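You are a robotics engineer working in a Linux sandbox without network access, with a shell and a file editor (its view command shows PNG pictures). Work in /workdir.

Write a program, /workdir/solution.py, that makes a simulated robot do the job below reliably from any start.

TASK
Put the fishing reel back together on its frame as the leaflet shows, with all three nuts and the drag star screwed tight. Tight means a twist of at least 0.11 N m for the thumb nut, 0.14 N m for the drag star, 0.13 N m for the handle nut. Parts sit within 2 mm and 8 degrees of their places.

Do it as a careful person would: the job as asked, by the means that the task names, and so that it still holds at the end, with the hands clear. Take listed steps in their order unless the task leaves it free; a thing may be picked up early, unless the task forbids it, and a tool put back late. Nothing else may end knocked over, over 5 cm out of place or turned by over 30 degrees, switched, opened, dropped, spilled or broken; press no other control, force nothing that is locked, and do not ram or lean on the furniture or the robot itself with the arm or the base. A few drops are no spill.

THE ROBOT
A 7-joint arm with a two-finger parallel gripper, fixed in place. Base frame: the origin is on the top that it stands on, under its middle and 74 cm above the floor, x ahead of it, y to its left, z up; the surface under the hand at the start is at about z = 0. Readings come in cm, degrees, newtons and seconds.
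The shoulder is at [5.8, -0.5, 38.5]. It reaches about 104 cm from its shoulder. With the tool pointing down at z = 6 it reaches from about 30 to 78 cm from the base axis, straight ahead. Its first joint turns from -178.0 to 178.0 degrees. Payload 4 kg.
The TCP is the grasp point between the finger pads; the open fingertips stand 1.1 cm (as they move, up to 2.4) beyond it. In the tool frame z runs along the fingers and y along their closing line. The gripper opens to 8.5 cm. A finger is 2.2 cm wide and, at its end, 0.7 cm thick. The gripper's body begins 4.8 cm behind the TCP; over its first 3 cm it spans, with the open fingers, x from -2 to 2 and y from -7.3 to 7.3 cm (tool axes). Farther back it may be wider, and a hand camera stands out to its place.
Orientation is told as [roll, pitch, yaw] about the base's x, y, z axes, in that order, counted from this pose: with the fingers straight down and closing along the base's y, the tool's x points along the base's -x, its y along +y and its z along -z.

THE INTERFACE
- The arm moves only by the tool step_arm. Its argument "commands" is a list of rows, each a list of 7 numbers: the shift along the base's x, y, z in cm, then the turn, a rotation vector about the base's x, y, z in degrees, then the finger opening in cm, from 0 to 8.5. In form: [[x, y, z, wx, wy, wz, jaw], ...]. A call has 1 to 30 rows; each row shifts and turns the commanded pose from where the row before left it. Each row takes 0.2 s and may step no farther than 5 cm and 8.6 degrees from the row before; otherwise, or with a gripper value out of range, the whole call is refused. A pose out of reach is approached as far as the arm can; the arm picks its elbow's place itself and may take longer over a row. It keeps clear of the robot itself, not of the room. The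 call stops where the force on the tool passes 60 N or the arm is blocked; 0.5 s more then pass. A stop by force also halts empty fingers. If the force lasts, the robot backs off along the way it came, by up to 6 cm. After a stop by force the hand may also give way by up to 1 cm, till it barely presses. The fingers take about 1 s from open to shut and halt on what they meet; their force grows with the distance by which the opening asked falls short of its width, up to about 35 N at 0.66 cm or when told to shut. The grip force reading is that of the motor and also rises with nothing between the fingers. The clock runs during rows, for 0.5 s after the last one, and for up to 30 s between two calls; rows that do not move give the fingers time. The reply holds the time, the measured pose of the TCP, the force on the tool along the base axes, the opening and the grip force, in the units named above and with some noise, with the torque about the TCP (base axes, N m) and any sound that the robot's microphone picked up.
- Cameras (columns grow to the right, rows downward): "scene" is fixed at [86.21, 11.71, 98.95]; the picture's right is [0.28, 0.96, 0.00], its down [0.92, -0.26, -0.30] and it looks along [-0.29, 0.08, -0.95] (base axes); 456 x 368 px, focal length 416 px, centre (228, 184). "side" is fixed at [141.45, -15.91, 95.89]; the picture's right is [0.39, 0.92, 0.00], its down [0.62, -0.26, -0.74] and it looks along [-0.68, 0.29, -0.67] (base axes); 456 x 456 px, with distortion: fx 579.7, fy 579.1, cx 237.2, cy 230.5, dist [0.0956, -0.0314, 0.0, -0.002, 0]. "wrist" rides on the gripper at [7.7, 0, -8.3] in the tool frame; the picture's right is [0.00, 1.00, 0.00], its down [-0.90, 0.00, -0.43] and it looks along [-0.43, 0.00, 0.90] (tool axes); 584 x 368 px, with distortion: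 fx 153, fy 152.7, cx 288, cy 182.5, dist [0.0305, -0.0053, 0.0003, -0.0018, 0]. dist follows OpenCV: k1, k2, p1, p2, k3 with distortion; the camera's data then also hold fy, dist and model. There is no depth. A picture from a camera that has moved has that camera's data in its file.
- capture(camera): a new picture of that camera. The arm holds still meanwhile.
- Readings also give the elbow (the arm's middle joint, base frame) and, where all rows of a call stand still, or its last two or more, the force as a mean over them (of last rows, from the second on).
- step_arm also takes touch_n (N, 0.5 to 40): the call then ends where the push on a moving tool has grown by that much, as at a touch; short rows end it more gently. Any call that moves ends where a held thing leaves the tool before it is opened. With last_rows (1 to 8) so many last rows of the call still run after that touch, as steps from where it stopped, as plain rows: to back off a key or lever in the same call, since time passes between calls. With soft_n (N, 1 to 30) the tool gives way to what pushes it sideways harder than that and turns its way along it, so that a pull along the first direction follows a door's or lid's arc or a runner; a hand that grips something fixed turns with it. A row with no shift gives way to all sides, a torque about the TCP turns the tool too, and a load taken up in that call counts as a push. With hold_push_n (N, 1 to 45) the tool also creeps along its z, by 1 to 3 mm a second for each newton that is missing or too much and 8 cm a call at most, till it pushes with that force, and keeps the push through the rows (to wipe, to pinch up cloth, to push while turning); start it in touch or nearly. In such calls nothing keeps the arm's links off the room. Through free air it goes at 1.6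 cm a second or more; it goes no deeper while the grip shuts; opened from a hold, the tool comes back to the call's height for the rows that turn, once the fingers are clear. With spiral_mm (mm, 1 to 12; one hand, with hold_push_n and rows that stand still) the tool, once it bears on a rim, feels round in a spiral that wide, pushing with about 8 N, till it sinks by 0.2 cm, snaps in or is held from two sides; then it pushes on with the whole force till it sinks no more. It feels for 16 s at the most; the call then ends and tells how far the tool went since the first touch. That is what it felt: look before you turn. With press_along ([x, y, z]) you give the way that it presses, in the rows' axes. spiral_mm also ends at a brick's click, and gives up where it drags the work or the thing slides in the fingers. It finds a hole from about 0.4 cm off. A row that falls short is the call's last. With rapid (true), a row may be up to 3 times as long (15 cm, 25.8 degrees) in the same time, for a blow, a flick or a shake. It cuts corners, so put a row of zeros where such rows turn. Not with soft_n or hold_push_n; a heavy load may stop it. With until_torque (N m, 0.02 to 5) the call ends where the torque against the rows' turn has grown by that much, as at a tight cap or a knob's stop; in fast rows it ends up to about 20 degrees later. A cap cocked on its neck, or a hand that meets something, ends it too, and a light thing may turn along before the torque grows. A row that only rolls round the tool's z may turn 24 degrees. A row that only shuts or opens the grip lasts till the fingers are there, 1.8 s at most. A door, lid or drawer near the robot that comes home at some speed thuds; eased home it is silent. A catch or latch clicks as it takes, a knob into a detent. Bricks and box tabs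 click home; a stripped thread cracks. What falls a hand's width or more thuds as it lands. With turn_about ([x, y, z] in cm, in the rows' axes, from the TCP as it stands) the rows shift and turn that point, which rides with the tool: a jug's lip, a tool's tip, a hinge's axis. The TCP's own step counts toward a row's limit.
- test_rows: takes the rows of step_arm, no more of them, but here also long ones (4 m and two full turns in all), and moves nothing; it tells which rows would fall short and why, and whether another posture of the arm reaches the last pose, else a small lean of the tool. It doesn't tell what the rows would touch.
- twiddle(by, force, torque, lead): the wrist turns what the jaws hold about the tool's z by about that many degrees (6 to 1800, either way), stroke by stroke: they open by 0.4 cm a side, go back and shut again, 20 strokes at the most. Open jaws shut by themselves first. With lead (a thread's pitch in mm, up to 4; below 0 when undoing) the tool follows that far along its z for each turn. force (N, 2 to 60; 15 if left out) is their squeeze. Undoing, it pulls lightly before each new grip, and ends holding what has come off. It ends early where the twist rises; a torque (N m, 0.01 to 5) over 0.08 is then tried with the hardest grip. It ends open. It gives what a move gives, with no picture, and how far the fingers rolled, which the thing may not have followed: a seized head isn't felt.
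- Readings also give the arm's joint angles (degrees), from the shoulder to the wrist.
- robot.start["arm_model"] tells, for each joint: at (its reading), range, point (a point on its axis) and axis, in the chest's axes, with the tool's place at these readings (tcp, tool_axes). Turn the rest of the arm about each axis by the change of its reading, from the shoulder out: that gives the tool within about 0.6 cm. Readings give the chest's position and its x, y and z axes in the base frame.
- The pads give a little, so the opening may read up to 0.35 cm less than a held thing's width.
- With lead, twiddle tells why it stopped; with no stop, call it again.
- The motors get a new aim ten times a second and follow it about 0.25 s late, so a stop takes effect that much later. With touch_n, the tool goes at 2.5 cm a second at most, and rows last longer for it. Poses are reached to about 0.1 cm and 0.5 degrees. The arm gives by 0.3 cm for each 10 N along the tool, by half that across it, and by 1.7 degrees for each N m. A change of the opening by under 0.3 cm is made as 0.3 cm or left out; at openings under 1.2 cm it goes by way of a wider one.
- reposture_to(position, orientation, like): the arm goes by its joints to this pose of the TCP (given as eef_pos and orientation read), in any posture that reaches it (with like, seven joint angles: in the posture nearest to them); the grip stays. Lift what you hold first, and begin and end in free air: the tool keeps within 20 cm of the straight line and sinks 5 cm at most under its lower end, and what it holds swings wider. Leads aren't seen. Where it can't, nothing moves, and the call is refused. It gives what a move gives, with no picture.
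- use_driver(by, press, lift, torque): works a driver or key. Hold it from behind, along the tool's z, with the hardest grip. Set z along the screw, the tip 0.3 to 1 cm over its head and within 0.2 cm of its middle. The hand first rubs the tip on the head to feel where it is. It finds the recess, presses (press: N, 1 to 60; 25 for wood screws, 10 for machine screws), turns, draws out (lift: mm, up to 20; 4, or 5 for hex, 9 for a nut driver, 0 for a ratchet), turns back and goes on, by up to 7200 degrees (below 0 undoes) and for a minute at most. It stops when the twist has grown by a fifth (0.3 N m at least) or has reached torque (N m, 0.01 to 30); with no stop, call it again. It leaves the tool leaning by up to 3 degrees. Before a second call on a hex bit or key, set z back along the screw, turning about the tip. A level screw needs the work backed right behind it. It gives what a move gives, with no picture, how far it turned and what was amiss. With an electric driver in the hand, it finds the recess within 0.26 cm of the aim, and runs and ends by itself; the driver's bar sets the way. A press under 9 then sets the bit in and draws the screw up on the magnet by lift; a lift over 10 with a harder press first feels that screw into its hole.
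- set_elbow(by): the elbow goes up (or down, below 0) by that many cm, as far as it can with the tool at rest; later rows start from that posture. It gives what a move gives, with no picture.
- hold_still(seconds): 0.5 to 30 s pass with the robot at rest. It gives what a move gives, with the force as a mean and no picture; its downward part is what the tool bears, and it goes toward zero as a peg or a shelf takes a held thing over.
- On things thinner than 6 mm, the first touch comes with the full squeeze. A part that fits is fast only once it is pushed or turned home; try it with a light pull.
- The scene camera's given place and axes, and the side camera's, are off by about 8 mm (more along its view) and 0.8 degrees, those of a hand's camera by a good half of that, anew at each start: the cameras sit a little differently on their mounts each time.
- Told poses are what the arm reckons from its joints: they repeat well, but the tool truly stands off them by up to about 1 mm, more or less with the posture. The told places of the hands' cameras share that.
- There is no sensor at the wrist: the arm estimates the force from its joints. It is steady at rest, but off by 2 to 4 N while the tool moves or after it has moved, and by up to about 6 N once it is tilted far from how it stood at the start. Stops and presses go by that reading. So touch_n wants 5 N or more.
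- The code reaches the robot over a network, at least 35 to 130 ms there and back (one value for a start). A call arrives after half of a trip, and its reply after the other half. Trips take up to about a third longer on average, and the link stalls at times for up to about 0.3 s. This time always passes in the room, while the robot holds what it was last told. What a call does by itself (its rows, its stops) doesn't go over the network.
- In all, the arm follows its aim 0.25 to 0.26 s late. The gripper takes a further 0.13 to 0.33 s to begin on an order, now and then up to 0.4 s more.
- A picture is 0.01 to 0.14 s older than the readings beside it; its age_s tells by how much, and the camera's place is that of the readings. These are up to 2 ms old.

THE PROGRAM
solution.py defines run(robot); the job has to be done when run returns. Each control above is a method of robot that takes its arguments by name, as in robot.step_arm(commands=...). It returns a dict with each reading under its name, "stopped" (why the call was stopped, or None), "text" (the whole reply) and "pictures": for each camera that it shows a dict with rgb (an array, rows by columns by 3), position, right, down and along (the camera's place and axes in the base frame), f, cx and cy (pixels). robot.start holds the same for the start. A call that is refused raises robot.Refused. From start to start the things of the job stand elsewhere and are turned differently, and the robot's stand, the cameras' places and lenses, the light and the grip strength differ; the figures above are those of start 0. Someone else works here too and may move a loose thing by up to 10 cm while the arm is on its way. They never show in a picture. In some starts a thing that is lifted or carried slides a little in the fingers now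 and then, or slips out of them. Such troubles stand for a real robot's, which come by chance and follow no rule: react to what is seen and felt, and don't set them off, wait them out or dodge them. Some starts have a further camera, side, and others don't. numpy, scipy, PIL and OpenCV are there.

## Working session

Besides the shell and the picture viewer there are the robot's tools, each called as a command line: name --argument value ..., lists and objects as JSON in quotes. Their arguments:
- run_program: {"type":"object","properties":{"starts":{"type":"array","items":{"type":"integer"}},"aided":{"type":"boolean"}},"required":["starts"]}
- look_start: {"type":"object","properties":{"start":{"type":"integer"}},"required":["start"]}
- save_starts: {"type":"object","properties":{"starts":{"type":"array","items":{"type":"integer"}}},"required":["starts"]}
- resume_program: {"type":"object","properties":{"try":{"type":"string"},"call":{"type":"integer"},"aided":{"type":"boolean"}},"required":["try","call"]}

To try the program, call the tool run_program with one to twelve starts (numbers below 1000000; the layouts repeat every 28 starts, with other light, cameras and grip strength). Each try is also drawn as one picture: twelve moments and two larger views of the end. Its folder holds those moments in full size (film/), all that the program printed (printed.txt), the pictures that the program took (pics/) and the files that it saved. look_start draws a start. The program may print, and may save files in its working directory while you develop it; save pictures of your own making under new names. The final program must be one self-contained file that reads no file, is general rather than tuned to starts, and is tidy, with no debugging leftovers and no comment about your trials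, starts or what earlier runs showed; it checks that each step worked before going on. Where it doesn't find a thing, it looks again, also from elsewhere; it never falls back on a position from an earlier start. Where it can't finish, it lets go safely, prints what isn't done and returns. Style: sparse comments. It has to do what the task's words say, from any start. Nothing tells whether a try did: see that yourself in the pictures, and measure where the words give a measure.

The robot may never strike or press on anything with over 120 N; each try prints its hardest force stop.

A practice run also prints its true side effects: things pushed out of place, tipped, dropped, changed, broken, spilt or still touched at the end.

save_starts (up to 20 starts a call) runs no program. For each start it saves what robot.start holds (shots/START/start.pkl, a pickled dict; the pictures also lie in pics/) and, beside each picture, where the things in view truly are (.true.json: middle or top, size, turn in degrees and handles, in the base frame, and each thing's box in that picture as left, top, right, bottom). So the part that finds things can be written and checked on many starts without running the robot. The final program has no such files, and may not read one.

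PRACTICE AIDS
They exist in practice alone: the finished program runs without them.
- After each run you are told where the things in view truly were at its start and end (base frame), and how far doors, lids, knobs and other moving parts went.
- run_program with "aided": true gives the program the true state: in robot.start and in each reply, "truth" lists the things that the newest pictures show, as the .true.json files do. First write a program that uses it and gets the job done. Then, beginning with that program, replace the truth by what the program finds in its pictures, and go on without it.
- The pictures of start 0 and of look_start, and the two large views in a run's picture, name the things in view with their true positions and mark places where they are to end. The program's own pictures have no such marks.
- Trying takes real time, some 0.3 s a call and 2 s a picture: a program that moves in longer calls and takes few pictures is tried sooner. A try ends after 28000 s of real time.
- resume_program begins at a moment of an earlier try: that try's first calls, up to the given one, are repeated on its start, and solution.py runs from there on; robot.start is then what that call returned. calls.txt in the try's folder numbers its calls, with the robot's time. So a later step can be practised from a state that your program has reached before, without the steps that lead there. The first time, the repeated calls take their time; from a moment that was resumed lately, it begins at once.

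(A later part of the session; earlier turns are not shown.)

```bash
cd /workdir; cat src/f_search.py src/g_bench.py
```

```text
# ---------------------------------------------------------------- finding things

FAIR, POOR = .32, .25
SURE, TIPPED, FALLEN = range(3)     # a thing stands as it was seen, may have tipped over, or may lie anyhow


@dataclass(eq=False)
class Thing:
    kind: Kind
    pose: np.ndarray = None
    fitted: bool = False
    doubt: int = SURE
    askew: bool = False
    retaken: int = 0
    last_seen: np.ndarray = None
    misses: tuple = ()      # tool poses with which it was not got hold of
    duds: tuple = ()        # poses in which it only seemed to be there

    @property
    def middle(self):
        """The place on the ground under its middle."""
        return apply(self.pose, self.kind.middle(self.pose[2, 2] > .7)) * (1, 1, 0)

    @property
    def footing(self):
        """The height of what it lies on."""
        return max(0, self.cloud[:, 2].min()) if self.askew else 0.

    @property
    def cloud(self):
        return apply(self.pose, self.kind.cloud)

    @property
    def pieces(self):
        return [apply(self.pose, solid.ends) for solid in self.kind.solids if not solid.hole]


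def masked(view, pieces, thing=None):
    """One where neither the hand nor any of these convex pieces is seen, except those behind the thing."""
    mask = np.ones_like(view.clear)
    for piece in pieces:
        view.cover(mask, piece)
    if thing is not None:
        front = np.zeros_like(mask)
        for piece in thing.pieces:
            view.cover(front, piece, 1)
        reach = np.linalg.norm(thing.pose[:2, 3] - view.place[:2])
        for piece in pieces:
            if np.linalg.norm(piece[:, :2] - view.place[:2], axis=1).min() < reach:
                view.cover(front, piece)
        mask = np.maximum(mask, front)
    return view.clear * cv2.erode(mask, np.ones((3, 3), 'u1'))


def worth(view, places):
    """How well the view shows these places: near and from above is best."""
    sight = view.place - places
    distance = np.linalg.norm(sight, axis=-1)
    return (sight[..., 2] / distance) ** 2 * (30 / distance) ** 2


def agreement(kind, shares, pixels, ground=TABLE):
    """For each pixel, how well the usual colours explain it under some shading and gloss."""
    palette = np.tile(kind.palette, (len(pixels), 1, 1))
    palette[:, 0] = np.multiply(ground, .8)
    shiny = np.r_[0, np.repeat([colour in METALS for colour in kind.colours], 2)]
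    steep, shares = np.arange(len(kind.palette)) % 2 == 0, shares[..., None]
    expected = (shares * palette).sum(1)
    doubts = np.hstack([shares * palette * (.3 + .2 * shiny[:, None]), shares * .3 * (shiny * steep)[:, None] * TABLE,
                        (1 - shares[:, :1]) * .1 * np.array(PALE),
                        .25 * np.sqrt(shares) * (palette - expected[:, None])])
    spread = np.einsum('pli,plj->pij', doubts, doubts) + (.02 + .04 * expected.max(1))[:, None, None] ** 2 * np.eye(3)
    gaps = pixels - expected
    return np.exp(-.25 * (gaps * np.linalg.solve(spread, gaps[..., None])[..., 0]).sum(1))


def rating(views, masks, kind, where):
    """From zero to one, how well the thing, with table or wood round it, explains the views."""
    inside, around, seen = np.array([0, 1e-3]), np.array([1e-3, 1e-3]), 0.
    for view, mask in zip(views, masks):
        patch = Patch(view, kind, where, mask, ring=max(2.5, .5 * view.scale(where[:3, 3])))
        agrees = np.maximum(agreement(kind, patch.shares, patch.pixels, patch.ground),
                            .9 * agreement(kind, patch.shares, patch.pixels, np.multiply(WOOD, .8)))
        agrees = np.stack([agrees, np.ones_like(agrees)])
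        inside = inside + agrees @ (patch.weights * (1 - patch.shares[:, 0]))
        around = around + agrees @ (patch.weights * patch.shares[:, 0])
        seen = max(seen, patch.seen)
    return inside[0] / inside[1] * around[0] / around[1] * min(1, seen / .7)


def merged(things, origin):
    """Upright things as one shape in the origin's axes."""
    solids = []
    for thing in things:
        local = inverse(origin) @ thing.pose
        solids += [replace(solid, outline=apply(local, level(solid.outline, 0))[:, :2], bottom=solid.bottom + local[2, 3],
                           top=solid.top + local[2, 3]) for solid in thing.kind.solids]
    return Kind('reel', solids, 0.)


def likeliest(views, things, options):
    """The one among the options, each a list of further things, that explains the views best."""
    origin, scores = things[0].pose, np.zeros(len(options))
    shapes = [merged(things + option, origin) for option in options]
    cloud = np.vstack([thing.cloud for option in options for thing in option])
    for view in views:
        low, high = np.clip(bounds(view.project(cloud)) + [[-3], [4]], 0, view.colour.shape[1::-1]).astype(int)
        crop = np.s_[low[1]:high[1], low[0]:high[0]]
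        if view.clear[crop].any():
            chosen = view.clear[crop] > 0
            scores += [agreement(shape, coverage(view, shape, origin, (low, high - low))[chosen],
                                 view.colour[crop][chosen]).sum() for shape in shapes]
    log('likeliest', scores - scores.max())
    return options[scores.argmax()]


def postures(kind, peak, lean):
    """Guesses at the pose of a thing that rests so with its middle at the peak."""
    turns = range(0, 360, 45) if kind.symmetry == 360 or lean % 180 else [0]
    return [peak @ flat(0, 0, turn) @ kind.resting(lean) for turn in turns]


def gain(views, masks, kind, where):
    return sum(Patch(view, kind, where, mask, ring=3).gain() for view, mask in zip(views, masks))


def ranked(views, masks, kind, poses):
    """The poses from the likeliest down; in doubt a thing is taken to be upright."""
    return sorted(poses, key=lambda where: -(1 + .04 * upright(where)) * gain(views, masks, kind, where))


def best_fit(views, masks, kind, guesses):
    rough = ranked(views[:1], masks, kind, [fit(views[:1], kind, guess, None, (2, 1.5, 1.2, 1), masks) for guess in guesses])
    fine = [fit(views, kind, guess, None, (1.2, 1, BLUR, BLUR), masks) for guess in rough[:len(views)]]
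    return ranked(views, masks, kind, fine)[0]


def top_view(kind, where, half, step):
    """The number of each colour of the thing as it is seen from above, and zero round it."""
    labels = np.zeros((2 * round(half / step) + 1,) * 2, 'u1')
    for solid in sorted(kind.solids, key=lambda solid: apply(where, solid.ends)[:, 2].max()):
        if not solid.hole:
            outline = hull(apply(where, solid.ends)[:, :2]) / step + len(labels) // 2
            cv2.fillConvexPoly(labels, (outline * 16).round().astype('i4'), kind.colours.index(solid.colour) + 1, shift=4)
    return labels


class Search:
    """Looks for things on a square of the table, in the parts of the views that nothing known explains."""
    STEP = .3

    def __init__(self, views, middle, half, pieces):
        self.views, self.masks = views, [masked(view, pieces) for view in views]
        self.places = grid(middle, half, self.STEP, 0.)
        self.shades = [shades(view.colour).astype('f4') for view in views]
        self.worths = [worth(view, self.places).astype('f4') for view in views]
        table = [view.sample(cv2.blur(likeness(shade, TABLE, (.6, .12, .07)), (2, 2)) * view.clear, self.places)
                 for view, shade in zip(views, self.shades)]
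        self.bare = np.max(table, 0)

    def open_spots(self):
        """Places with much bare table round them."""
        room = cv2.distanceTransform((cv2.blur(self.bare, (3, 3)) > .4).astype('u1'), cv2.DIST_L2, 5) * self.STEP
        return list(self.places[::10, ::10][room[::10, ::10] > 7])

    def explain(self, pieces):
        self.masks = [mask * masked(view, pieces) for view, mask in zip(self.views, self.masks)]

    def peaks(self, kind, lean, count=4):
        """Places and turns at which the thing's main colour shows, with bare table round it."""
        rest, yaws = kind.resting(lean), kind.yaws(lean, 15)
        half = np.abs(apply(rest, kind.ends)[:, :2]).max() + 1.8
        plans = [top_view(kind, flat(0, 0, yaw) @ rest, half, self.STEP) for yaw in yaws]
        main = np.bincount(plans[0][plans[0] > 0]).argmax()
        colour, height = kind.colours[main - 1], apply(rest, kind.middle(lean < 45))[2]
        sums = np.zeros((*self.bare.shape, 2), 'f4')
        for view, shade, mask, weight in zip(self.views, self.shades, self.masks, self.worths):
            image = np.dstack([likeness(shade, colour, (.7 if colour in METALS else .45, .2, .11)) * mask, mask])
            sums += view.sample(image, self.places + height * UP) * weight[..., None]
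        coloured = (sums[..., 0] + .1 * sums[..., 1]) / (sums[..., 1] + .05) * (1.2 - self.bare)
        bare = np.maximum(self.bare, .7 * (sums[..., 1] < .05))
        scores = []
        for plan in plans:
            gap = cv2.distanceTransform((plan == 0).astype('u1'), cv2.DIST_L2, 3) * self.STEP
            inner, ring = [cv2.filter2D(image, -1, (zone / zone.sum()).astype('f4'))
                           for image, zone in ((coloured, plan == main), (bare, (gap > .2) & (gap < 1)))]
            scores.append(inner * ring ** 2)
        best, found = np.max(scores, 0), []
        while len(found) < count and best.max() > max(.04, .3 * found[0][0] if found else 0):
            cell = np.unravel_index(best.argmax(), best.shape)
            yaw = yaws[np.argmax([score[cell] for score in scores])]
            found.append((best[cell], flat(*self.places[cell][:2], yaw)))
            cv2.circle(best, tuple(map(int, cell[::-1])), int((kind.radius + .5) / self.STEP), 0, -1)
        return [where for _, where in found]

    def best_views(self, kind, where, count=3):
        cloud = apply(where, kind.cloud)[None]
        values = [worth(view, where[:3, 3]) * view.sample(mask, cloud).mean() ** 2
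                  for view, mask in zip(self.views, self.masks)]
        order = [index for index in np.argsort(values)[::-1][:count] if values[index] > .02]
        return [self.views[index] for index in order], [self.masks[index] for index in order]

    def judge(self, kind, peak, lean):
        views, masks = self.best_views(kind, peak @ kind.resting(lean))
        where = best_fit(views, masks, kind, postures(kind, peak, lean)) if views else peak
        return rating(views, masks, kind, where), where

    def assign(self, kinds, leaning=False):
        """Yields the kinds with their poses, the surest first, each on what the others have left."""
        kinds = list(kinds)
        while kinds:
            sought = [*dict.fromkeys(kinds), *[stack for stack in STACKS if set(STACKS[stack]) <= set(kinds)]]
            options = [(kind, *self.judge(kind, peak, lean))
                       for kind in sought for lean in (0,) + kind.leans * leaning for peak in self.peaks(kind, lean)]
            taken, bar = [], max([FAIR] + [.7 * score for _, score, _ in options])
            for kind, score, where in sorted(options, key=lambda option: -option[1] - .03 * option[0].radius):
                members = STACKS.get(kind, {kind: 0})
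                alone = all(apart(where, thing.pose) > thing.kind.radius + .3 for thing in taken)
                if score > bar and alone and set(members) <= set(kinds):
                    taken.append(Thing(kind, where))
                    for member, z in members.items():
                        kinds.remove(member)
                        yield member, raised(where, z), score
            if not taken:
                return
            self.explain([piece for thing in taken for piece in thing.pieces])


def in_sight(views, height):
    """For each view, one where nothing known hides what is at this height."""
    return [view.clear * (view.heights < height + .3) for view in views]


def strays(views, kind, middle, half, supports, count=2):
    """The places on the table or the supports at which the views agree on the thing's colours instead of the ground's."""
    step = max(.4, half / 60)
    places = np.stack([grid(middle, half, step, z) for z in np.arange(.3, 17, step)])
    sums, weights = np.log(.1) * .4, .4
    for view in views:
        alike = np.max([likeness(shades(view.colour), colour, (.6, .25, .13)) for colour in kind.colours], 0)
        image = np.dstack([cv2.blur(alike * view.strangeness(), (3, 3)), view.clear, view.heights]).astype('f4')
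        signs, clear, heights = np.moveaxis([view.sample(image, layer) for layer in places], -1, 0)
        weight = clear * (heights < places[..., 2]) * np.minimum(worth(view, places), 1)
        sums, weights = sums + weight * np.log(signs + .1), weights + weight
    scores, found = gaussian_filter(np.exp(sums / weights) - .1, kind.radius / step / 2, mode='constant'), []
    scores *= np.minimum(KDTree(supports).query(places, distance_upper_bound=9)[0], places[..., 2]) < kind.radius + 1
    while len(found) < count and scores.max() > .04:
        log('stray', kind.name, places.reshape(-1, 3)[scores.argmax()], scores.max())
        found.append(places.reshape(-1, 3)[scores.argmax()])
        scores[np.linalg.norm(places - found[-1], axis=-1) < kind.radius + 1.5] = 0
    return found


def centred(kind, axes, place):
    return pose(place - kind.centre(pose(axes=axes)), axes)


def fallen_pose(views, kind, place, priors):
    """The pose of a thing with its middle near that place, and whether it is askew: at none of the priors and not
    resting on the bare table."""
    masks, anyhow = in_sight(views, place[2]), SLIDES + RISE + TIPS + TURN

    def merit(where):
        return max(0, gain(views, masks, kind, where)) * rating(views, masks, kind, where) * (1 + .05 * where[2, 2])

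    def refined(guesses, moves):
        guesses = ranked(views, masks, kind, guesses)
        for keep, blurs, stride in ((16, (3, 3, 2.5, 2, 1.5), .3 * kind.radius + .2), (5, (1.5, 1.5, 1.2, 1, 1), .6),
                                    (2, (BLUR,) * 6, .4)):
            guesses = sorted((fit(views, kind, guess, moves, blurs, masks, stride, ring=blurs[0] + 2)
                              for guess in guesses[:keep]), key=merit, reverse=True)
        return guesses[0]

    rests = [flat(*place[:2], yaw) @ kind.resting(lean) for lean in (0, *kind.leans) for yaw in kind.yaws(lean, 30)]
    grounded = refined(priors + rests, SLIDES + TURN)
    perched = refined([centred(kind, rest[:3, :3], place) for rest in rests], SLIDES + RISE + TURN)
    tumbled = [centred(kind, axes, place) for axes in Rotation.random(40 + kind.symmetry, random_state=0).as_matrix()]
    rough = max(refined([grounded, perched], anyhow), refined(tumbled, anyhow), key=merit)
    leaning = refined([centred(kind, rough[:3, :3] @ rz(turn) @ ry(flip), kind.centre(rough))
                       for turn in kind.yaws(0, 45) for flip in (0, 180)], anyhow)
    best = np.argmax([1.12 * merit(grounded), 1.05 * merit(perched), merit(leaning)])
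    log('fallen', kind.name, place, *[(kind.centre(w), round(lean_of(w)), round(merit(w))) for w in (grounded, perched, leaning)], best)
    return (grounded, perched, leaning)[best], best > 0

# ---------------------------------------------------------------- the bench

OUTLOOKS = (-30, 9), (-30, -15), (0, -18), (30, -15), (30, 9), (0, 12)
SAFE_HEIGHT = 9.
HOLDERS = BLOCK, PEG


class Bench:
    """The robot with what it knows of the table."""

    def __init__(self, robot):
        self.robot, self.arm = robot, Arm(robot)
        self.lens = inverse(self.arm.tool) @ View(robot.start['pictures']['wrist']).told
        self.mount = np.zeros(6)
        self.frame = self.leaflet = None
        self.things = [Thing(kind) for kind in [seat.kind for seat in SEATS] + list(HOLDERS)]
        self.spots = []

    def picture(self):
        picture = self.robot.capture(camera='wrist')['pictures']['wrist']
        return View(picture, self.mount, self.lens, self.arm.width)

    def known(self, *without):
        things = [Thing(STAND, np.eye(4)), Thing(FRAME, self.frame), Thing(LEAFLET, self.leaflet), *self.things]
        return [thing for thing in things if thing.pose is not None and thing not in without]

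    def obstacles(self, *without):
        return np.vstack([thing.cloud for thing in self.known(*without)])

    def pieces(self, *without):
        return [piece for thing in self.known(*without) for piece in thing.pieces]

    def travel(self, goal):
        self.arm.obstacles = self.obstacles()
        self.arm.travel(goal)

    def viewpoint(self, target, height, side=None):
        """A tool pose that has the camera as nearly over the target as the arm can bring it."""
        self.arm.obstacles = self.obstacles()
        bearing, options = self.arm.bearing(target), []
        side = bearing if side is None else side
        for turn, tilt, pull in itertools.product(range(-180, 180, 30), range(-30, 46, 15), range(-24, 25, 4)):
            axes = pointing(side + turn, tilt)
            eye = target + rz(bearing) @ (pull, 0, height)
            x, y, z = (target - eye) @ axes
            if -.6 * z < x < .12 * z and abs(y) < .8 * z:
                options.append((abs(pull) + abs(tilt) / 6 + abs(turn) / 45, pose(eye - axes @ CAMERA, axes)))
        for _, tool in sorted(options, key=lambda option: option[0]):
            if self.arm.free(tool, 2.5):
                return tool
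        raise Trouble('no place to look from')

    def look(self, target, height, side=None):
        self.travel(self.viewpoint(np.asarray(target, float), height, side))
        return self.picture()

    def find_frame(self):
        """Finds the frame and the leaflet, and corrects the hand camera's mounting on the way."""
        self.arm.floor = 27.5
        self.arm.move(raised(self.arm.aim, max(0, 33 - self.arm.aim[2, 3])))
        spots = [spot_frame(View(picture), (35, 10), 70) for picture in self.robot.start['pictures'].values()]
        targets = [where[:3, 3] for score, where in sorted(spots, key=lambda spot: -spot[0]) if score > .05]
        targets += [self.arm.shoulder * (1, 1, 0) + rz(bearing) @ (50, 0, 0) for bearing in (30, -10, 70, -50)]
        for target in targets:
            score, frame = spot_frame(self.look(target, 42), target, 35)
            if score > .12:
                break
        else:
            raise Trouble('the frame was not found')
        views = [self.look(frame[:3, 3], 42)]
        self.frame, self.arm.floor = spot_frame(views[0], frame[:3, 3], 16)[1], SAFE_HEIGHT
        middle, bearing = self.frame[:3, 3], self.arm.bearing(self.frame[:3, 3])
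        for turn, height, ahead in ((90, 27, -4), (150, 16.5, 0), (75, 16.5, -5), (0, 16.5, 0),
                                    (-75, 16.5, -5), (-150, 16.5, 0), (-90, 27, 4)):
            self.travel(pose(middle + rz(bearing + turn) @ (ahead, 0, height), pointing(bearing + turn)))
            views.append(self.picture())
        self.mount, self.frame, spread, count = calibrate(views[1:], self.frame)
        views = [view.correct(self.mount) for view in views]
        self.leaflet, score = spot_leaflet(views, self.frame)
        log('calibrated', self.mount, self.frame[:2, 3], heading(self.frame[:3, 0]), spread, count, 'leaflet', self.leaflet[:2, 3], heading(self.leaflet[:3, 0]), score)
        return views

    def prepare(self):
        for tries_left in (2, 1, 0):
            try:
                return self.survey(self.find_frame(), (False, True))
            except Trouble:
                if not tries_left:
                    raise

    def missing(self):
        return [thing for thing in self.things if thing.pose is None and thing.kind.grips]

    def identify(self, views, middle, half, passes=(True,)):
        """Gives a pose to each thing that has none and shows in the views."""
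        search = Search(views, middle, half, self.pieces())
        for leaning in passes:
            wanted = [thing for thing in self.things if thing.pose is None]
            for kind, where, score in search.assign([thing.kind for thing in wanted], leaning):
                thing = next(thing for thing in wanted if thing.kind is kind and thing.pose is None)
                thing.pose, thing.askew, thing.doubt = where, False, max(thing.doubt, TIPPED if leaning else SURE)
                log('found', kind.name, where[:3, 3], heading(where[:3, 0]), where[2, 2], score)
            if not self.missing():
                break
        return search

    def survey(self, views, passes=(True,)):
        """Looks over the whole table, and again from other places while a part is missing."""
        outlooks = [apply(self.frame, (x, y, 0)) for x, y in OUTLOOKS]
        others = [self.arm.shoulder * (1, 1, 0) + rz(bearing) @ (reach, 0, 0)
                  for reach, way in ((28, 1), (72, -1)) for bearing in range(-60, 101, 40)[::way]]
        for targets in (outlooks, others):
            views += self.overlook([(target, 30) for target in targets])
            search = self.identify(views, self.frame[:2, 3], 66, passes)
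            self.spots = self.spots or search.open_spots()
            if not self.missing():
                break

    def overlook(self, outlooks):
        """Views taken with the hand high over whatever may lie on the table."""
        self.arm.floor, views = SAFE_HEIGHT, []
        for outlook in outlooks:
            with suppress(Trouble):
                views.append(self.look(*outlook))
        self.arm.floor = 0.
        return views

    def lose(self, thing, place):
        """Forgets where the thing is, and the holder that it may have been moved with."""
        thing.pose, thing.last_seen = None, place * (1, 1, 0)
        for other in self.things:
            if other.kind in HOLDERS and other.pose is not None and apart(other.pose, pose(place)) < 1:
                other.pose = None

    def backed(self, views, thing):
        return [view.against(self.known(thing)) for view in views]

    def strays(self, thing, views, middle, half):
        supports = [other.cloud for other in self.known(thing) if other.kind not in (STAND, LEAFLET)]
        return strays(views, thing.kind, middle, half, np.vstack(supports))

    def leads(self, thing):
        """Poses at which a lost thing may be: round where it was last seen, round the reel, then anywhere."""
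        views, middle = [], self.frame[:3, 3]
        for place, half in ((thing.last_seen, 27), (middle, 27), (middle, 66)):
            if place is None:
                continue
            log('SEEK', thing.kind.name, place, half)
            thing.pose = None
            if half < 30:
                sides = self.arm.bearing(place) + np.array([90, 0, -90])
                views += self.overlook([(place + rz(side) @ (7, 0, 0), 27, side) for side in sides])
                self.identify(views, place, half)
            else:
                self.survey(views)
            if thing.pose is not None:
                yield thing.pose
            for spot in self.strays(thing, self.backed(views, thing), place, half):
                thing.doubt, thing.askew = FALLEN, True
                yield centred(thing.kind, np.eye(3), spot)

    def flanking(self):
        """Views from either side of where the hand is."""
        middle, views = self.arm.aim, []
        for offset in (9, -9):
            tool = middle @ pose((0, offset, 0))
            if self.arm.free(tool, 2):
                self.travel(tool)
                views.append(self.picture())
        return views

    def confirm(self, thing, views, leans=()):
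        """Refines the thing's pose from close views, trying these other leans too, and tells whether it is there."""
        if thing.askew:
            views = self.backed(views, thing)
            masks = in_sight(views, thing.kind.centre(thing.pose)[2])
        else:
            holders = [other for other in self.things if other.kind in HOLDERS]
            masks = [masked(view, self.pieces(thing, *holders), thing) for view in views]
        guesses = [[thing.pose]] + [postures(thing.kind, pose(thing.middle), lean) for lean in leans]
        where = ranked(views, masks, thing.kind, [best_fit(views, masks, thing.kind, poses) for poses in guesses])[0]
        score = min(rating(some, masks, thing.kind, where) for some in (views, views[:1]))
        log('confirm', thing.kind.name, where[:3, 3], 'moved', apart(where, thing.pose), 'up', where[2, 2], 'score', score, len(views), leans or '')
        if score > (FAIR if thing.askew else POOR):
            thing.pose = where
        return thing.pose is where

    def examine(self, thing):
        """Makes sure of a thing's pose from close by; returns the view from above, or None if it is not there."""
        expected, view = thing.pose, self.look(thing.middle + thing.footing * UP, 18 + thing.kind.face)
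        tag('look', thing.kind.name, thing.pose)
        if thing.doubt == SURE and self.confirm(thing, [view]) and apart(thing.pose, expected) < .5:
            return view
        views = [view] + self.flanking()
        if thing.doubt == FALLEN:
            backed, priors = self.backed(views, thing), [] if thing.askew else [thing.pose]
            for place in self.strays(thing, backed, thing.middle, thing.kind.radius + 2)[:1]:
                thing.pose, thing.askew = fallen_pose(backed, thing.kind, place, priors)
        return view if self.confirm(thing, views, () if thing.askew else (0, *thing.kind.leans)) else None

    def locate(self, thing):
        """Finds a thing, brings its neighbours up to date and returns the view from above."""
        view = thing.pose is not None and self.examine(thing)
        if not view and thing.pose is not None:
            self.lose(thing, thing.middle)
        fresh = (lead for lead in self.leads(thing) if all(apart(lead, dud) > 2 for dud in thing.duds))
        leads = itertools.chain(fresh, self.leads(thing))
        while not view:
            thing.pose = next(leads, None)
            if thing.pose is None:
                raise Impasse(f'the {thing.kind.name} was not found')
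            with suppress(Trouble):
                view = self.examine(thing)
        for other in self.known(thing):
            if other.kind.grips and not other.fitted and apart(other.pose, thing.pose) < other.kind.radius + 6:
                self.confirm(other, [view])
        return view

    def inspect(self, place):
        """Views of a place on the reel."""
        view = self.look(place, 15)
        return [view] + self.flanking()

    def reel(self, *without):
        return [Thing(FRAME, self.frame)] + [thing for thing in self.things if thing.fitted and thing not in without]
```

```bash
cd /workdir; cat src/d_view.py src/e_fit.py; cat dev/build.sh dev/devtail.py dev/m_main.py dev/m_drop.py dev/show.sh dev/t_drops.py dev/ed.py
```

```text
# ---------------------------------------------------------------- pictures

SQUARE = np.ones((3, 3), 'u1')


def table_colour(rgb):
    r, g, b = (rgb[::2, ::2].reshape(-1, 3) + 1.).T
    blue = (b > 1.13 * r) & (g > 1.05 * r) & (b > .95 * g) & (b > 60)
    return np.median(np.c_[r, g, b][blue] if blue.sum() > 200 else np.c_[r, g, b], 0)


def shades(colour):
    """Lightness, warmth and greenness, all zero on the table."""
    r, g, b = np.moveaxis(np.log(np.maximum(colour, 0) + .03) - .03, -1, 0)
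    return np.stack([(r + g + b) / 3, r - b, g - (r + b) / 2], -1)


def likeness(shade, colour, spread):
    return np.exp(-.5 * (((shade - shades(np.array(colour))) / spread) ** 2).sum(-1)).astype('f4')


class View:
    """A picture with its camera; mount corrects the told place and turn, in the camera's own axes."""

    def __init__(self, picture, mount=np.zeros(6), lens=None, opening=8.5):
        self.colour = (picture['rgb'] / table_colour(picture['rgb'])).astype('f4')
        self.focal = np.array([picture['f'], picture.get('fy', picture['f'])])
        self.centre = np.array([picture['cx'], picture['cy']])
        self.lens = np.r_[picture.get('dist', ()), np.zeros(5)][:5]
        axes = Rotation.from_matrix(np.transpose([picture['right'], picture['down'], picture['along']]))
        self.told = pose(picture['position'], axes.as_matrix())
        self.tool, self.opening = None if lens is None else self.told @ inverse(lens), opening
        self.correct(mount)
        self.clear = self.unhidden()
        self.ground, self.heights = np.broadcast_to(np.float32(1), self.colour.shape), None

    def correct(self, mount):
        self.camera = self.told @ pose(mount[:3], spin(mount[3:]))
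        self.place = self.camera[:3, 3]
        return self

    def project(self, points):
        local = (np.asarray(points, float) - self.place) @ self.camera[:3, :3]
        x, y = np.moveaxis(np.clip(local[..., :2] / np.maximum(local[..., 2:], 1e-3), -9, 9), -1, 0)
        k1, k2, p1, p2, k3 = self.lens
        r2 = np.minimum(x * x + y * y, 6.)
        gain = 1 + r2 * (k1 + r2 * (k2 + r2 * k3))
        bent = [x * gain + 2 * p1 * x * y + p2 * (r2 + 2 * x * x), y * gain + p1 * (r2 + 2 * y * y) + 2 * p2 * x * y]
        return np.stack(bent, -1) * self.focal + self.centre

    def sample(self, image, points):
        pixels = self.project(points).astype('f4')
        return cv2.remap(image, pixels[..., 0], pixels[..., 1], cv2.INTER_LINEAR)

    def scale(self, point):
        """Pixels to a centimetre at that point."""
        return self.focal[0] / max((point - self.place) @ self.camera[:3, 2], 1.)

    def cover(self, mask, points, value=0):
        cv2.fillConvexPoly(mask, cv2.convexHull(self.project(points).round().astype('i4')), value)

    def unhidden(self, border=3):
        """One where the hand is not in the way."""
        mask = np.ones(self.colour.shape[:2], 'f4')
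        if self.tool is not None:
            for box in hand_boxes(self.opening)[:5]:
                self.cover(mask, apply(self.tool, corners(box)))
        return cv2.erode(mask, np.ones((2 * border + 1,) * 2, 'u1'))

    def against(self, things):
        """The same view, with these things drawn as its ground in the colours that the picture gives them."""
        layers, labels = [], {}
        for thing, solid in ((thing, solid) for thing in things for solid in thing.kind.solids):
            steps = np.linspace(solid.bottom, solid.top, 2 + int((solid.top - solid.bottom) / .6))
            rings = [apply(thing.pose, level(solid.outline, z)) for z in steps]
            label = labels.setdefault((thing.kind, solid.colour), 2 * len(labels) + 1)
            layers += [(np.vstack(pair), label) for pair in zip(rings, rings[1:]) if not solid.hole]
            layers.append((max(rings[0], rings[-1], key=lambda ring: ring[:, 2].mean()), label + 1))
        image = np.zeros((*self.clear.shape, 2), 'f4')
        for points, label in sorted(layers, key=lambda layer: round(layer[0][:, 2].mean(), 3)):
            self.cover(image, points, (label, points[:, 2].mean()))
        ground = np.ones_like(self.colour)
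        for label in np.unique(image[..., 0][self.clear > 0])[1:]:
            ground[image[..., 0] == label] = np.median(self.colour[image[..., 0] * self.clear == label], 0)
        view = copy(self)
        view.ground, view.heights = cv2.GaussianBlur(ground, (0, 0), 1), cv2.dilate(image[..., 1], SQUARE)
        return view

    def strangeness(self):
        """For each pixel, from zero to one, how unlike its ground it is."""
        shade, ground = shades(self.colour), shades(self.ground)
        excess = np.maximum(shade - cv2.dilate(ground, SQUARE), (cv2.erode(ground, SQUARE) - shade) * (.5, 1, 1))
        return 1 - np.exp(-.5 * ((np.maximum(excess, 0) / (.2, .12, .07)) ** 2).sum(-1))


def grid(middle, half, step, z):
    steps = np.arange(-round(half / step), round(half / step) + 1) * step
    x, y = np.meshgrid(middle[0] + steps, middle[1] + steps)
    return np.dstack([x, y, np.full_like(x, z)])


def spot_frame(view, middle, half):
    """The likeliest place of the frame, a red disc on a wooden board on the table, and its score."""
    places = grid(middle, half, .5, FRAME.face)
    shade = shades(view.sample(view.colour, places))
    wood, red = likeness(shade, WOOD, (.5, .25, .1)), likeness(shade, RED, (.5, .35, .2))
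    table = likeness(shade, TABLE, (.55, .12, .06))
    best = 0., None
    for yaw in range(0, 180, 6):
        x, y, _ = np.moveaxis(grid((0, 0), 11, .5, 0) @ rz(yaw), -1, 0)
        radius, beyond = np.hypot(x, y), np.maximum(abs(x) - 8, abs(y) - 5.7)
        zones = [(wood, (beyond < -.4) & (radius > 5)), (red, (radius < 3.8) & (radius > 1.3)),
                 (table, (beyond > .6) & (beyond < 2))]
        score = np.prod([cv2.filter2D(image, -1, (zone / zone.sum()).astype('f4')) for image, zone in zones], 0)
        if score.max() > best[0]:
            best = score.max(), flat(*places.reshape(-1, 3)[score.argmax(), :2], yaw)
    return best

FINE = 4
BLUR = .85
CONTRAST = (np.eye(3) - .55 / 3).astype('f4')      # shadows change lightness, so colour counts for more
SLIDES = [(1, 0, 0, 0, 0, 0), (0, 1, 0, 0, 0, 0)]
RISE = [(0, 0, 1, 0, 0, 0)]
TIPS = [(0, 0, 0, 1, 0, 0), (0, 0, 0, 0, 1, 0)]
TURN = [(0, 0, 0, 0, 0, 1)]


def coverage(view, kind, where, window, blur=BLUR):
    """For each pixel of the window, the share of the ground and of each colour's level and steep faces."""
    low, size = window
    pixels = ((view.project(apply(where, kind.ends)) - low + .5) * FINE - .5) * 16
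    pixels = np.clip(pixels, -2e5, 2e5).round().astype('i4')
    eye, lying, faces = apply(inverse(where), view.place)[2], int(abs(where[2, 2]) < .75), []
    for solid in kind.solids:
        count, label = len(solid.outline), 1 + 2 * kind.colours.index(solid.colour)
        both, pixels = pixels[:2 * count], pixels[2 * count:]
        nearness = -abs(eye - np.clip(eye, solid.bottom, solid.top))
        if not solid.hole:
            faces.append((nearness, 0, label + 1 - lying, cv2.convexHull(both)))
        if nearness:
            faces.append((nearness, 1 + solid.hole, label + lying, both[count:] if eye > solid.top else both[:count]))
    labels = np.zeros(size[::-1] * FINE, 'u1')
    for _, _, label, outline in sorted(faces, key=lambda face: face[:2]):
        cv2.fillConvexPoly(labels, outline, label, shift=4)
    shares = [cv2.resize(cv2.compare(labels, label, cv2.CMP_EQ), tuple(size), interpolation=cv2.INTER_AREA)
              for label in range(len(kind.palette))]
    return cv2.GaussianBlur(np.dstack(shares).astype('f4') / 255, (0, 0), blur)


def nudged(where, move):
    """The pose shifted, and turned about its own origin."""
    return pose(where[:3, 3] + move[:3], spin(move[3:]) @ where[:3, :3])


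def displacement(kind, a, b):
    """How far the points of a thing are apart at most between two of its poses."""
    return np.linalg.norm(apply(a, kind.ends) - apply(b, kind.ends), axis=1).max()


class Patch:
    """The pixels of a view on and round a thing, with the colours that explain them best."""

    def __init__(self, view, kind, where, usable=None, ring=2.5, blur=BLUR):
        self.view, self.kind, self.where, self.blur = view, kind, where, blur
        outline = view.project(apply(where, kind.ends))
        limits = np.array(view.colour.shape[1::-1])
        low = np.clip(np.floor(outline.min(0) - ring - 3), 0, limits - 2).astype(int)
        high = np.clip(np.ceil(outline.max(0) + ring + 3), low + 2, limits).astype(int)
        self.window = low, high - low
        crop = np.s_[low[1]:high[1], low[0]:high[0]]
        shares = coverage(view, kind, where, self.window, blur)
        outside = cv2.distanceTransform((shares[..., 0] > .5).astype('u1'), cv2.DIST_L2, 3)
        weights = np.clip(ring + 1 - outside, 0, 1) * (view.clear if usable is None else usable)[crop]
        self.chosen = weights > 0
        self.weights, self.shares = weights[self.chosen], shares[self.chosen]
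        self.pixels, self.ground = view.colour[crop][self.chosen], view.ground[crop][self.chosen]
        plain = self.pixels - self.shares[:, :1] * (self.ground - 1)
        area = cv2.contourArea(cv2.convexHull(outline.astype('f4')))
        self.seen = (self.weights @ (1 - self.shares[:, 0])) / max((1 - shares[..., 0]).sum(), 1.)
        self.seen *= min(1., cv2.contourArea(cv2.convexHull(np.clip(outline, 0, limits).astype('f4'))) / max(area, 1.))
        self.trust = self.weights
        for _ in range(3):
            weighted = self.shares.T * self.trust
            self.palette = np.linalg.solve(weighted @ self.shares + .5 * np.eye(len(kind.palette)),
                                           weighted @ plain + .5 * kind.palette)
            self.error = (plain - self.shares @ self.palette) @ CONTRAST
            self.trust = self.weights / (1 + (self.error ** 2).sum(1) / .15 ** 2)

    def gain(self):
        """How much better the thing explains the pixels than the bare ground does."""
        bare, drawn = [np.log1p((error ** 2).sum(1) / .2 ** 2)
                       for error in ((self.pixels - self.ground + 1 - self.palette[0]) @ CONTRAST, self.error)]
        return self.weights @ (bare - drawn)

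    def slopes(self, moves):
        """How the pixels change with each move, and the moves scaled to about a third of a pixel."""
        step = .3 / self.view.scale(self.where[:3, 3])
        sizes = np.array([step if any(move[:3]) else np.degrees(step / self.kind.radius) for move in moves])
        change = np.array([np.subtract(*[coverage(self.view, self.kind, nudged(self.where, np.multiply(move, size * way)),
                                                  self.window, self.blur)[self.chosen] for way in (1, -1)]) / (2 * size)
                           for move, size in zip(moves, sizes)])
        return (change @ self.palette + change[..., :1] * (self.ground - 1)) @ CONTRAST


def fit(views, kind, where, moves=None, blurs=(BLUR,) * 5, masks=None, stride=.4, **options):
    """Moves the thing's pose till its drawing agrees with the views."""
    moves = moves or SLIDES + TURN * bool(kind.symmetry or not upright(where))
    for blur in blurs:
        normal, pull = 1e-3 * np.eye(len(moves)), np.zeros(len(moves))
        for view, mask in zip(views, masks or [None] * len(views)):
            patch = Patch(view, kind, where, mask, blur=blur, **options)
            slopes = patch.slopes(moves)
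            normal += np.einsum('apc,p,bpc->ab', slopes, patch.trust, slopes)
            pull += np.einsum('apc,p,pc->a', slopes, patch.trust, patch.error)
        move = 1.4 * np.linalg.solve(normal, pull) @ moves
        length = np.linalg.norm(move[:3]) + np.radians(np.linalg.norm(move[3:])) * kind.radius
        where = nudged(where, move * min(1, stride / max(length, 1e-9)))
        if length < .004 and blur == blurs[-1]:
            break
    return where


def misfit(view, kind, where):
    """The mean disagreement of the picture with the thing in its usual colours, from zero to one."""
    patch = Patch(view, kind, where)
    gaps = ((shades(patch.pixels) - shades(patch.shares @ kind.palette)) / (.5, .25, .12)) ** 2
    return 1 - patch.weights @ np.exp(-.5 * gaps.sum(1)) / max(patch.weights.sum(), 1.)


def calibrate(views, frame):
    """The hand camera's mounting error and the frame's pose, from the marks on the frame."""
    mount, sightings = np.zeros(6), []
    guesses = [fit([view], FRAME, frame, blurs=(2.5, 2.5, 2, 1.5, 1.2, 1, 1, 1)) for view in views]
    place = np.r_[frame[:2, 3], heading(frame[:3, 0])]

    def errors(values):
        return np.concatenate([view.correct(values[:6]).project(apply(flat(*values[6:]), mark)) - pixel
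                               for view, mark, pixel in sightings] + [values[:6] * .02])

    for _ in range(2):
        sightings.clear()
        for (view, guess), (kind, mark) in itertools.product(zip(views, guesses), MARKS):
            start = guess @ pose(mark)
            found = fit([view], kind, start, blurs=(1.3,) + (BLUR,) * 5, ring=2)
            if apart(found, start) < .4 and Patch(view, kind, found).seen > .9:
                sightings.append((view, mark, view.project(found[:3, 3])))
        if len(sightings) < 3 * len(views):
            raise Trouble('too few marks of the frame were seen')
        result = least_squares(errors, np.r_[mount, place], loss='cauchy', f_scale=.3)
        mount, place = result.x[:6], result.x[6:]
        guesses = [flat(*place)] * len(views)
        spread = np.median(abs(errors(result.x)))
    if spread > .4:
        raise Trouble('the marks of the frame do not agree')
    frame = min((flat(*place[:2], place[2] + half) for half in (0, 180)),
                key=lambda where: sum(misfit(view, FRAME, where) for view in views))
    return mount, frame, spread, len(sightings)


def spot_leaflet(views, frame):
    """The pose of the leaflet: paper within its sheet's outline and none just outside of it."""
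    def border(inset):
        across, up = np.linspace(inset - 21, 21 - inset, 15), np.linspace(inset, 30 - inset, 11)
        return np.vstack([sheet_points(across, up[[0, -1], None]), sheet_points(across[[0, -1], None], up)])

    papers = [(likeness(shades(view.colour), PAPER, (.45, .13, .06)) - .3) * view.clear for view in views]
    points = np.vstack([border(.5), sheet_points(np.linspace(-18, 18, 9)[:, None], np.linspace(3, 27, 6)), border(-.7)])
    signs = np.r_[np.ones(len(points) - len(border(0))), -np.ones(len(border(0)))]

    def best(xs, ys, yaws):
        offsets = np.array(list(itertools.product(xs, ys, [0])), float)[:, None]
        scores = [sum(view.sample(paper, apply(frame, points @ rz(yaw).T + offsets)) @ signs
                      for view, paper in zip(views, papers)) for yaw in yaws]
        yaw, offset = np.unravel_index(np.argmax(scores), np.shape(scores))
        return *offsets[offset, 0, :2], yaws[yaw], np.max(scores) / len(views)

    x, y, yaw, _ = best(np.arange(-24, 25, 2), np.arange(16, 48, 1.5), np.arange(-45, 46, 5))
    x, y, yaw, score = best(*[middle + np.arange(-5, 6) * step for middle, step in ((x, .4), (y, .3), (yaw, 1))])
    return frame @ flat(x, y, yaw), score

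#!/bin/bash
# build.sh MAIN : development build
cd /workdir; cat src/[a-y]_*.py | sed 's/^def run(robot)/def real_run(robot)/' > solution.py; cat dev/devtail.py dev/$1 >> solution.py; python -m py_compile solution.py

# ======== development harness (not part of the final program)
import pickle as _pk, time as _tm, traceback as _tb
np.set_printoptions(precision=2, suppress=True, linewidth=200)
_LOG = open('log.txt', 'w'); _T0 = _tm.time(); _REC = []; _NOW = [0., 0]; _TRUTH = []
def log(*a):
    print(f'[{_NOW[0]:.0f}s #{_NOW[1]} p{len(_REC)} r{_tm.time()-_T0:.0f}]', *[round(float(x), 3) if isinstance(x, (float, np.floating)) else x for x in a], file=_LOG, flush=True)
def tag(*a):
    if _REC: _REC[-1].setdefault('tags', []).append(a)
_SKIP = ('t:','eef_pos','orientation','force','wrist_torque','gripper_w','grip_force','joint','elbow','chest')
class Proxy:
    def __init__(s, robot):
        s._r = robot; s.start = robot.start; s.Refused = robot.Refused; s.last = robot.start
        _TRUTH[:] = robot.start.get('truth', [])
    def __getattr__(s, name):
        f = getattr(s._r, name)
        def call(**k):
            try: r = f(**k)
            except s._r.Refused as e:
                log('   .', name, 'REFUSED', str(e)[:200]); raise
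            _NOW[1] += 1
            if 't' in r: _NOW[0] = r['t']
            if name == 'capture':
                p = dict(r['pictures'][k['camera']]); p['rgb'] = cv2.imencode('.png', p['rgb'])[1]
                _REC.append(dict(pic=p, truth=r.get('truth'), width=s.last['gripper_width'], call=_NOW[1], joints=s.last['joint angles']))
                _TRUTH[:] = r.get('truth') or []
            elif 'eef_pos' in r:
                s.last = r
                if name == 'twiddle' and not hasattr(Proxy, 'told'): Proxy.told = 1; log('KEYS', list(r))
                t = [l for l in r['text'].split('\n') if not l.startswith(_SKIP)]
                o = {a: b for a, b in k.items() if a not in ('commands', 'position', 'orientation', 'like')}
                log('   .', name[:4], len(k.get('commands', ())), o or '', 'p', r['eef_pos'], 'o', r['orientation'], 'F', r['force'], 'w', r['gripper_width'], 'g', r['grip_force'], 'q', [round(x) for x in r['joint angles']], t or '')
            return r
        return call
def run(robot):
    try: dev_main(Proxy(robot))
    except Exception:
        log(_tb.format_exc()); print('EXC', _tb.format_exc()[-300:])
    finally:
        _pk.dump(dict(rec=_REC, start={k: v for k, v in robot.start.items()}, extra=globals().get('EXTRA')), open('rec.pkl', 'wb'))

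EXTRA = {}
_ff = Job.find_frame
def _find_frame(job):
    views = _ff(job); EXTRA.update(lens=job.lens, mount=job.mount, frame=job.frame, leaflet=job.leaflet); return views
Job.find_frame = _find_frame
def dev_main(robot):
    real_run(robot)

EXTRA = {}
def T(name, near):
    ts = [t for t in _TRUTH if t['name'] == name]
    return min(ts, key=lambda t: np.linalg.norm(np.subtract(t['centre'], near))) if ts else None
def dev_main(robot):
    job = Job(robot); arm = job.arm; job.prepare()
    EXTRA.update(lens=job.lens, mount=job.mount, frame=job.frame, leaflet=job.leaflet, drops=[])
    rng = np.random.default_rng(int(abs(job.frame[0, 3]) * 1000) + SEED)
    st = dict(inject=False, intact=True)
    real_travel = arm.travel
    def travel(goal):
        if not (st['inject'] and arm.load and goal[2, 3] > 12 and apart(goal, job.frame) < 9): return real_travel(goal)
        st['inject'] = False
        length, out, legs = arm.route(goal, dict(opening=min(arm.width, 8.5), load=arm.load))
        rows = arm.rows(arm.aim, out, 3.) if length else []; joints = arm.solve(out, False); at = out
        for spot, end in legs:
            path = [at] + [tool for _, _, tool in arm.sweep(joints, end)[1:-1]] + [spot]
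            rows += [row for a, b in zip(path, path[1:]) for row in arm.rows(a, b, 2.5)]; at, joints = spot, end
        rows += arm.rows(at, goal, 2.5)
        lengths = np.cumsum([np.linalg.norm(r[:3]) for r in rows]); k = int(np.searchsorted(lengths, rng.uniform(0, lengths[-1])))
        rows = rows[:k + 3]
        for row in rows[max(0, k - 1):]: row[6] = min(8.5, arm.width + .6)
        rows += [[0, 0, 0, 0, 0, 0, rows[-1][6]]] * 2
        load = arm.load; arm.load = None
        for first in range(0, len(rows), 30): arm.note(robot.step_arm(commands=rows[first:first + 30]))
        arm.aim = arm.tool; thing = st['thing']; here = arm.tool[:3, 3].copy()
        # record views of where it truly is
        known = [(t.kind.name, t.pose, t.fitted) for t in job.things]; n0 = len(_REC)
        arm.grip(3.); job.picture(); ts = [t for t in _TRUTH if t['name'] == thing.kind.name and not any(o.kind is thing.kind and o.pose is not None and apart(o.pose, pose(t['centre'])) < .4 for o in job.things)]
        t = ts[0] if ts else None; back_to = arm.aim
        if t is not None and t['centre'][2] > -1:
            c = np.array(t['centre']); local = apply(inverse(job.frame), c)
            log('DROP', thing.kind.name, 'share', k / len(lengths), 'from', apply(inverse(job.frame), here), 'at', local, 'z', c[2], 'tilt', t['tilt'], 'away', np.linalg.norm((c - here)[:2]), 'intact', st['intact'])
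        else: log('DROP', thing.kind.name, 'unseen', 'from', apply(inverse(job.frame), here))
        EXTRA['drops'].append(dict(name=thing.kind.name, known=known, first=n0, here=here, truth=t))
        raise Slip('injected')
    arm.travel = travel
    first = int(rng.integers(0, 5)) * (rng.random() < .6)
    for n, (thing, seat) in enumerate(zip(job.things, SEATS)):
        st.update(inject=n >= first, thing=thing); t0 = _NOW[0]; count = len(EXTRA['drops'])
        if seat.tight and seat.kind is not STAR: seat = replace(seat, tight=0.)
        if not st['intact']:
            real_insert = Job.insert
            def insert(thing, seat):
                if st['inject']: return real_insert(job, thing, seat)
                job.set_down(thing); raise StopIteration
            job.insert = insert; seat = replace(seat, tight=0.)
        try:
            job.complete(thing, seat); result = 'OK'
        except StopIteration: result = 'OK-held'
        except Impasse as e:
            result = 'FAIL ' + str(e); st['intact'] = st['intact'] and seat.kind in (THUMB_NUT, PINION); job.withdraw(thing)
            if len(EXTRA['drops']) > count:
                arm.floor = SAFE_HEIGHT; d = EXTRA['drops'][-1]; d['close'] = len(_REC)
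                t = d['truth'] or next((t for r in _REC[::-1][:25] for t in r['truth'] or [] if t['name'] == thing.kind.name), None)
                if t is not None and t['centre'][2] > -1:
                    for turn in (90, 0, -90):
                        with suppress(Trouble, robot.Refused):
                            b = arm.bearing(np.array(t['centre'])); job.look(np.array(t['centre']) + rz(b + turn) @ (5, 0, 0), 19, b + turn)
                    t = T(thing.kind.name, t['centre']); log('LEFT', t)
                arm.floor = 0.
            thing.pose = None; thing.kind = replace(thing.kind, grips=()); job.things.remove(thing); job.things.insert(n, Thing(SCREW, pose((0, 0, 0))))
        if len(EXTRA['drops']) > count: EXTRA['drops'][-1].update(result=result, last=len(_REC))
        log('RESULT', seat.kind.name, result, 'dt', _NOW[0] - t0)
    print('done')
SEED = 0
#!/bin/bash
# show.sh RUN NAME NTH [LINES]
awk -v n="$3" -v pat="] DROP $2" 'index($0,pat){c++; if(c==n)f=1} f{print} f&&/\] RESULT/{exit}' /workdir/runs/$1/log.txt | grep -v "   \. " | sed -E 's/ r[0-9]+\]/]/; s/^\[[0-9]+s /[/; s/(thumb|drag|main|paddle|side|bridge|line) //g; s/ +/ /g' | cut -c1-130 | head -${4:-14}
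import re,glob,sys,collections
rows=collections.defaultdict(list)
for f in sorted(glob.glob('runs/%s_*/log.txt'%sys.argv[1])):
    d=None; tr=[]; left=''
    for l in open(f):
        m=re.search(r'\] DROP (.*?) (share (\S+) from \[(.*?)\] at \[(.*?)\] z (\S+) tilt (\S+) away (\S+) intact (\S+)|unseen)',l)
        if m: d=m; tr=[]; left=''
        elif '] TROUBLE' in l: tr.append('T')
        elif '] STAGE' in l: tr.append('s')
        elif '] SEEK' in l: tr.append('?')
        elif '] LEFT' in l:
            q=re.search(r"'centre': (\[.*?\]).*'tilt': (\d+)",l); left=' L%s t%s'%(q[1].split()[-1],q[2]) if q else ''
        elif '] RESULT' in l and d:
            res=re.sub(r' dt.*','',l.split('RESULT '+d[1]+' ')[1].strip()); res=res.replace('the '+d[1],'').replace('FAIL ','F:').replace('  ',' ')[:22]
            if d[3]:
                fr=[float(x) for x in d[4].split()]; at=[float(x) for x in d[5].split()]
                rows[d[1]].append('%2s h%2.0f r%2.0f at(%3.0f,%3.0f) z%4.1f t%3s a%2.0f %s %s %s%s'%(f.split('start')[1].split('/')[0],fr[2],(fr[0]**2+fr[1]**2)**.5,at[0],at[1],at[2],d[7],float(d[8]),d[9][0],''.join(tr)[:8],res,left))
            else: rows[d[1]].append('%2s unseen %s %s%s'%(f.split('start')[1].split('/')[0],''.join(tr)[:8],res,left))
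            d=None
for k,v in rows.items():
    print(k,sum('OK' in x for x in v),'/',len(v)); print('\n'.join(x for x in v if len(sys.argv)<3 or 'OK' not in x))
def edit(path,*pairs):
    s=open(path).read()
    for a,b in pairs:
        assert a in s,(path,a)
        s=s.replace(a,b)
    open(path,'w').write(s)
def between(path,a,b,new):
    s=open(path).read(); i=s.index(a); j=s.index(b,i) if b else len(s)
    open(path,'w').write(s[:i]+new+s[j:])
```

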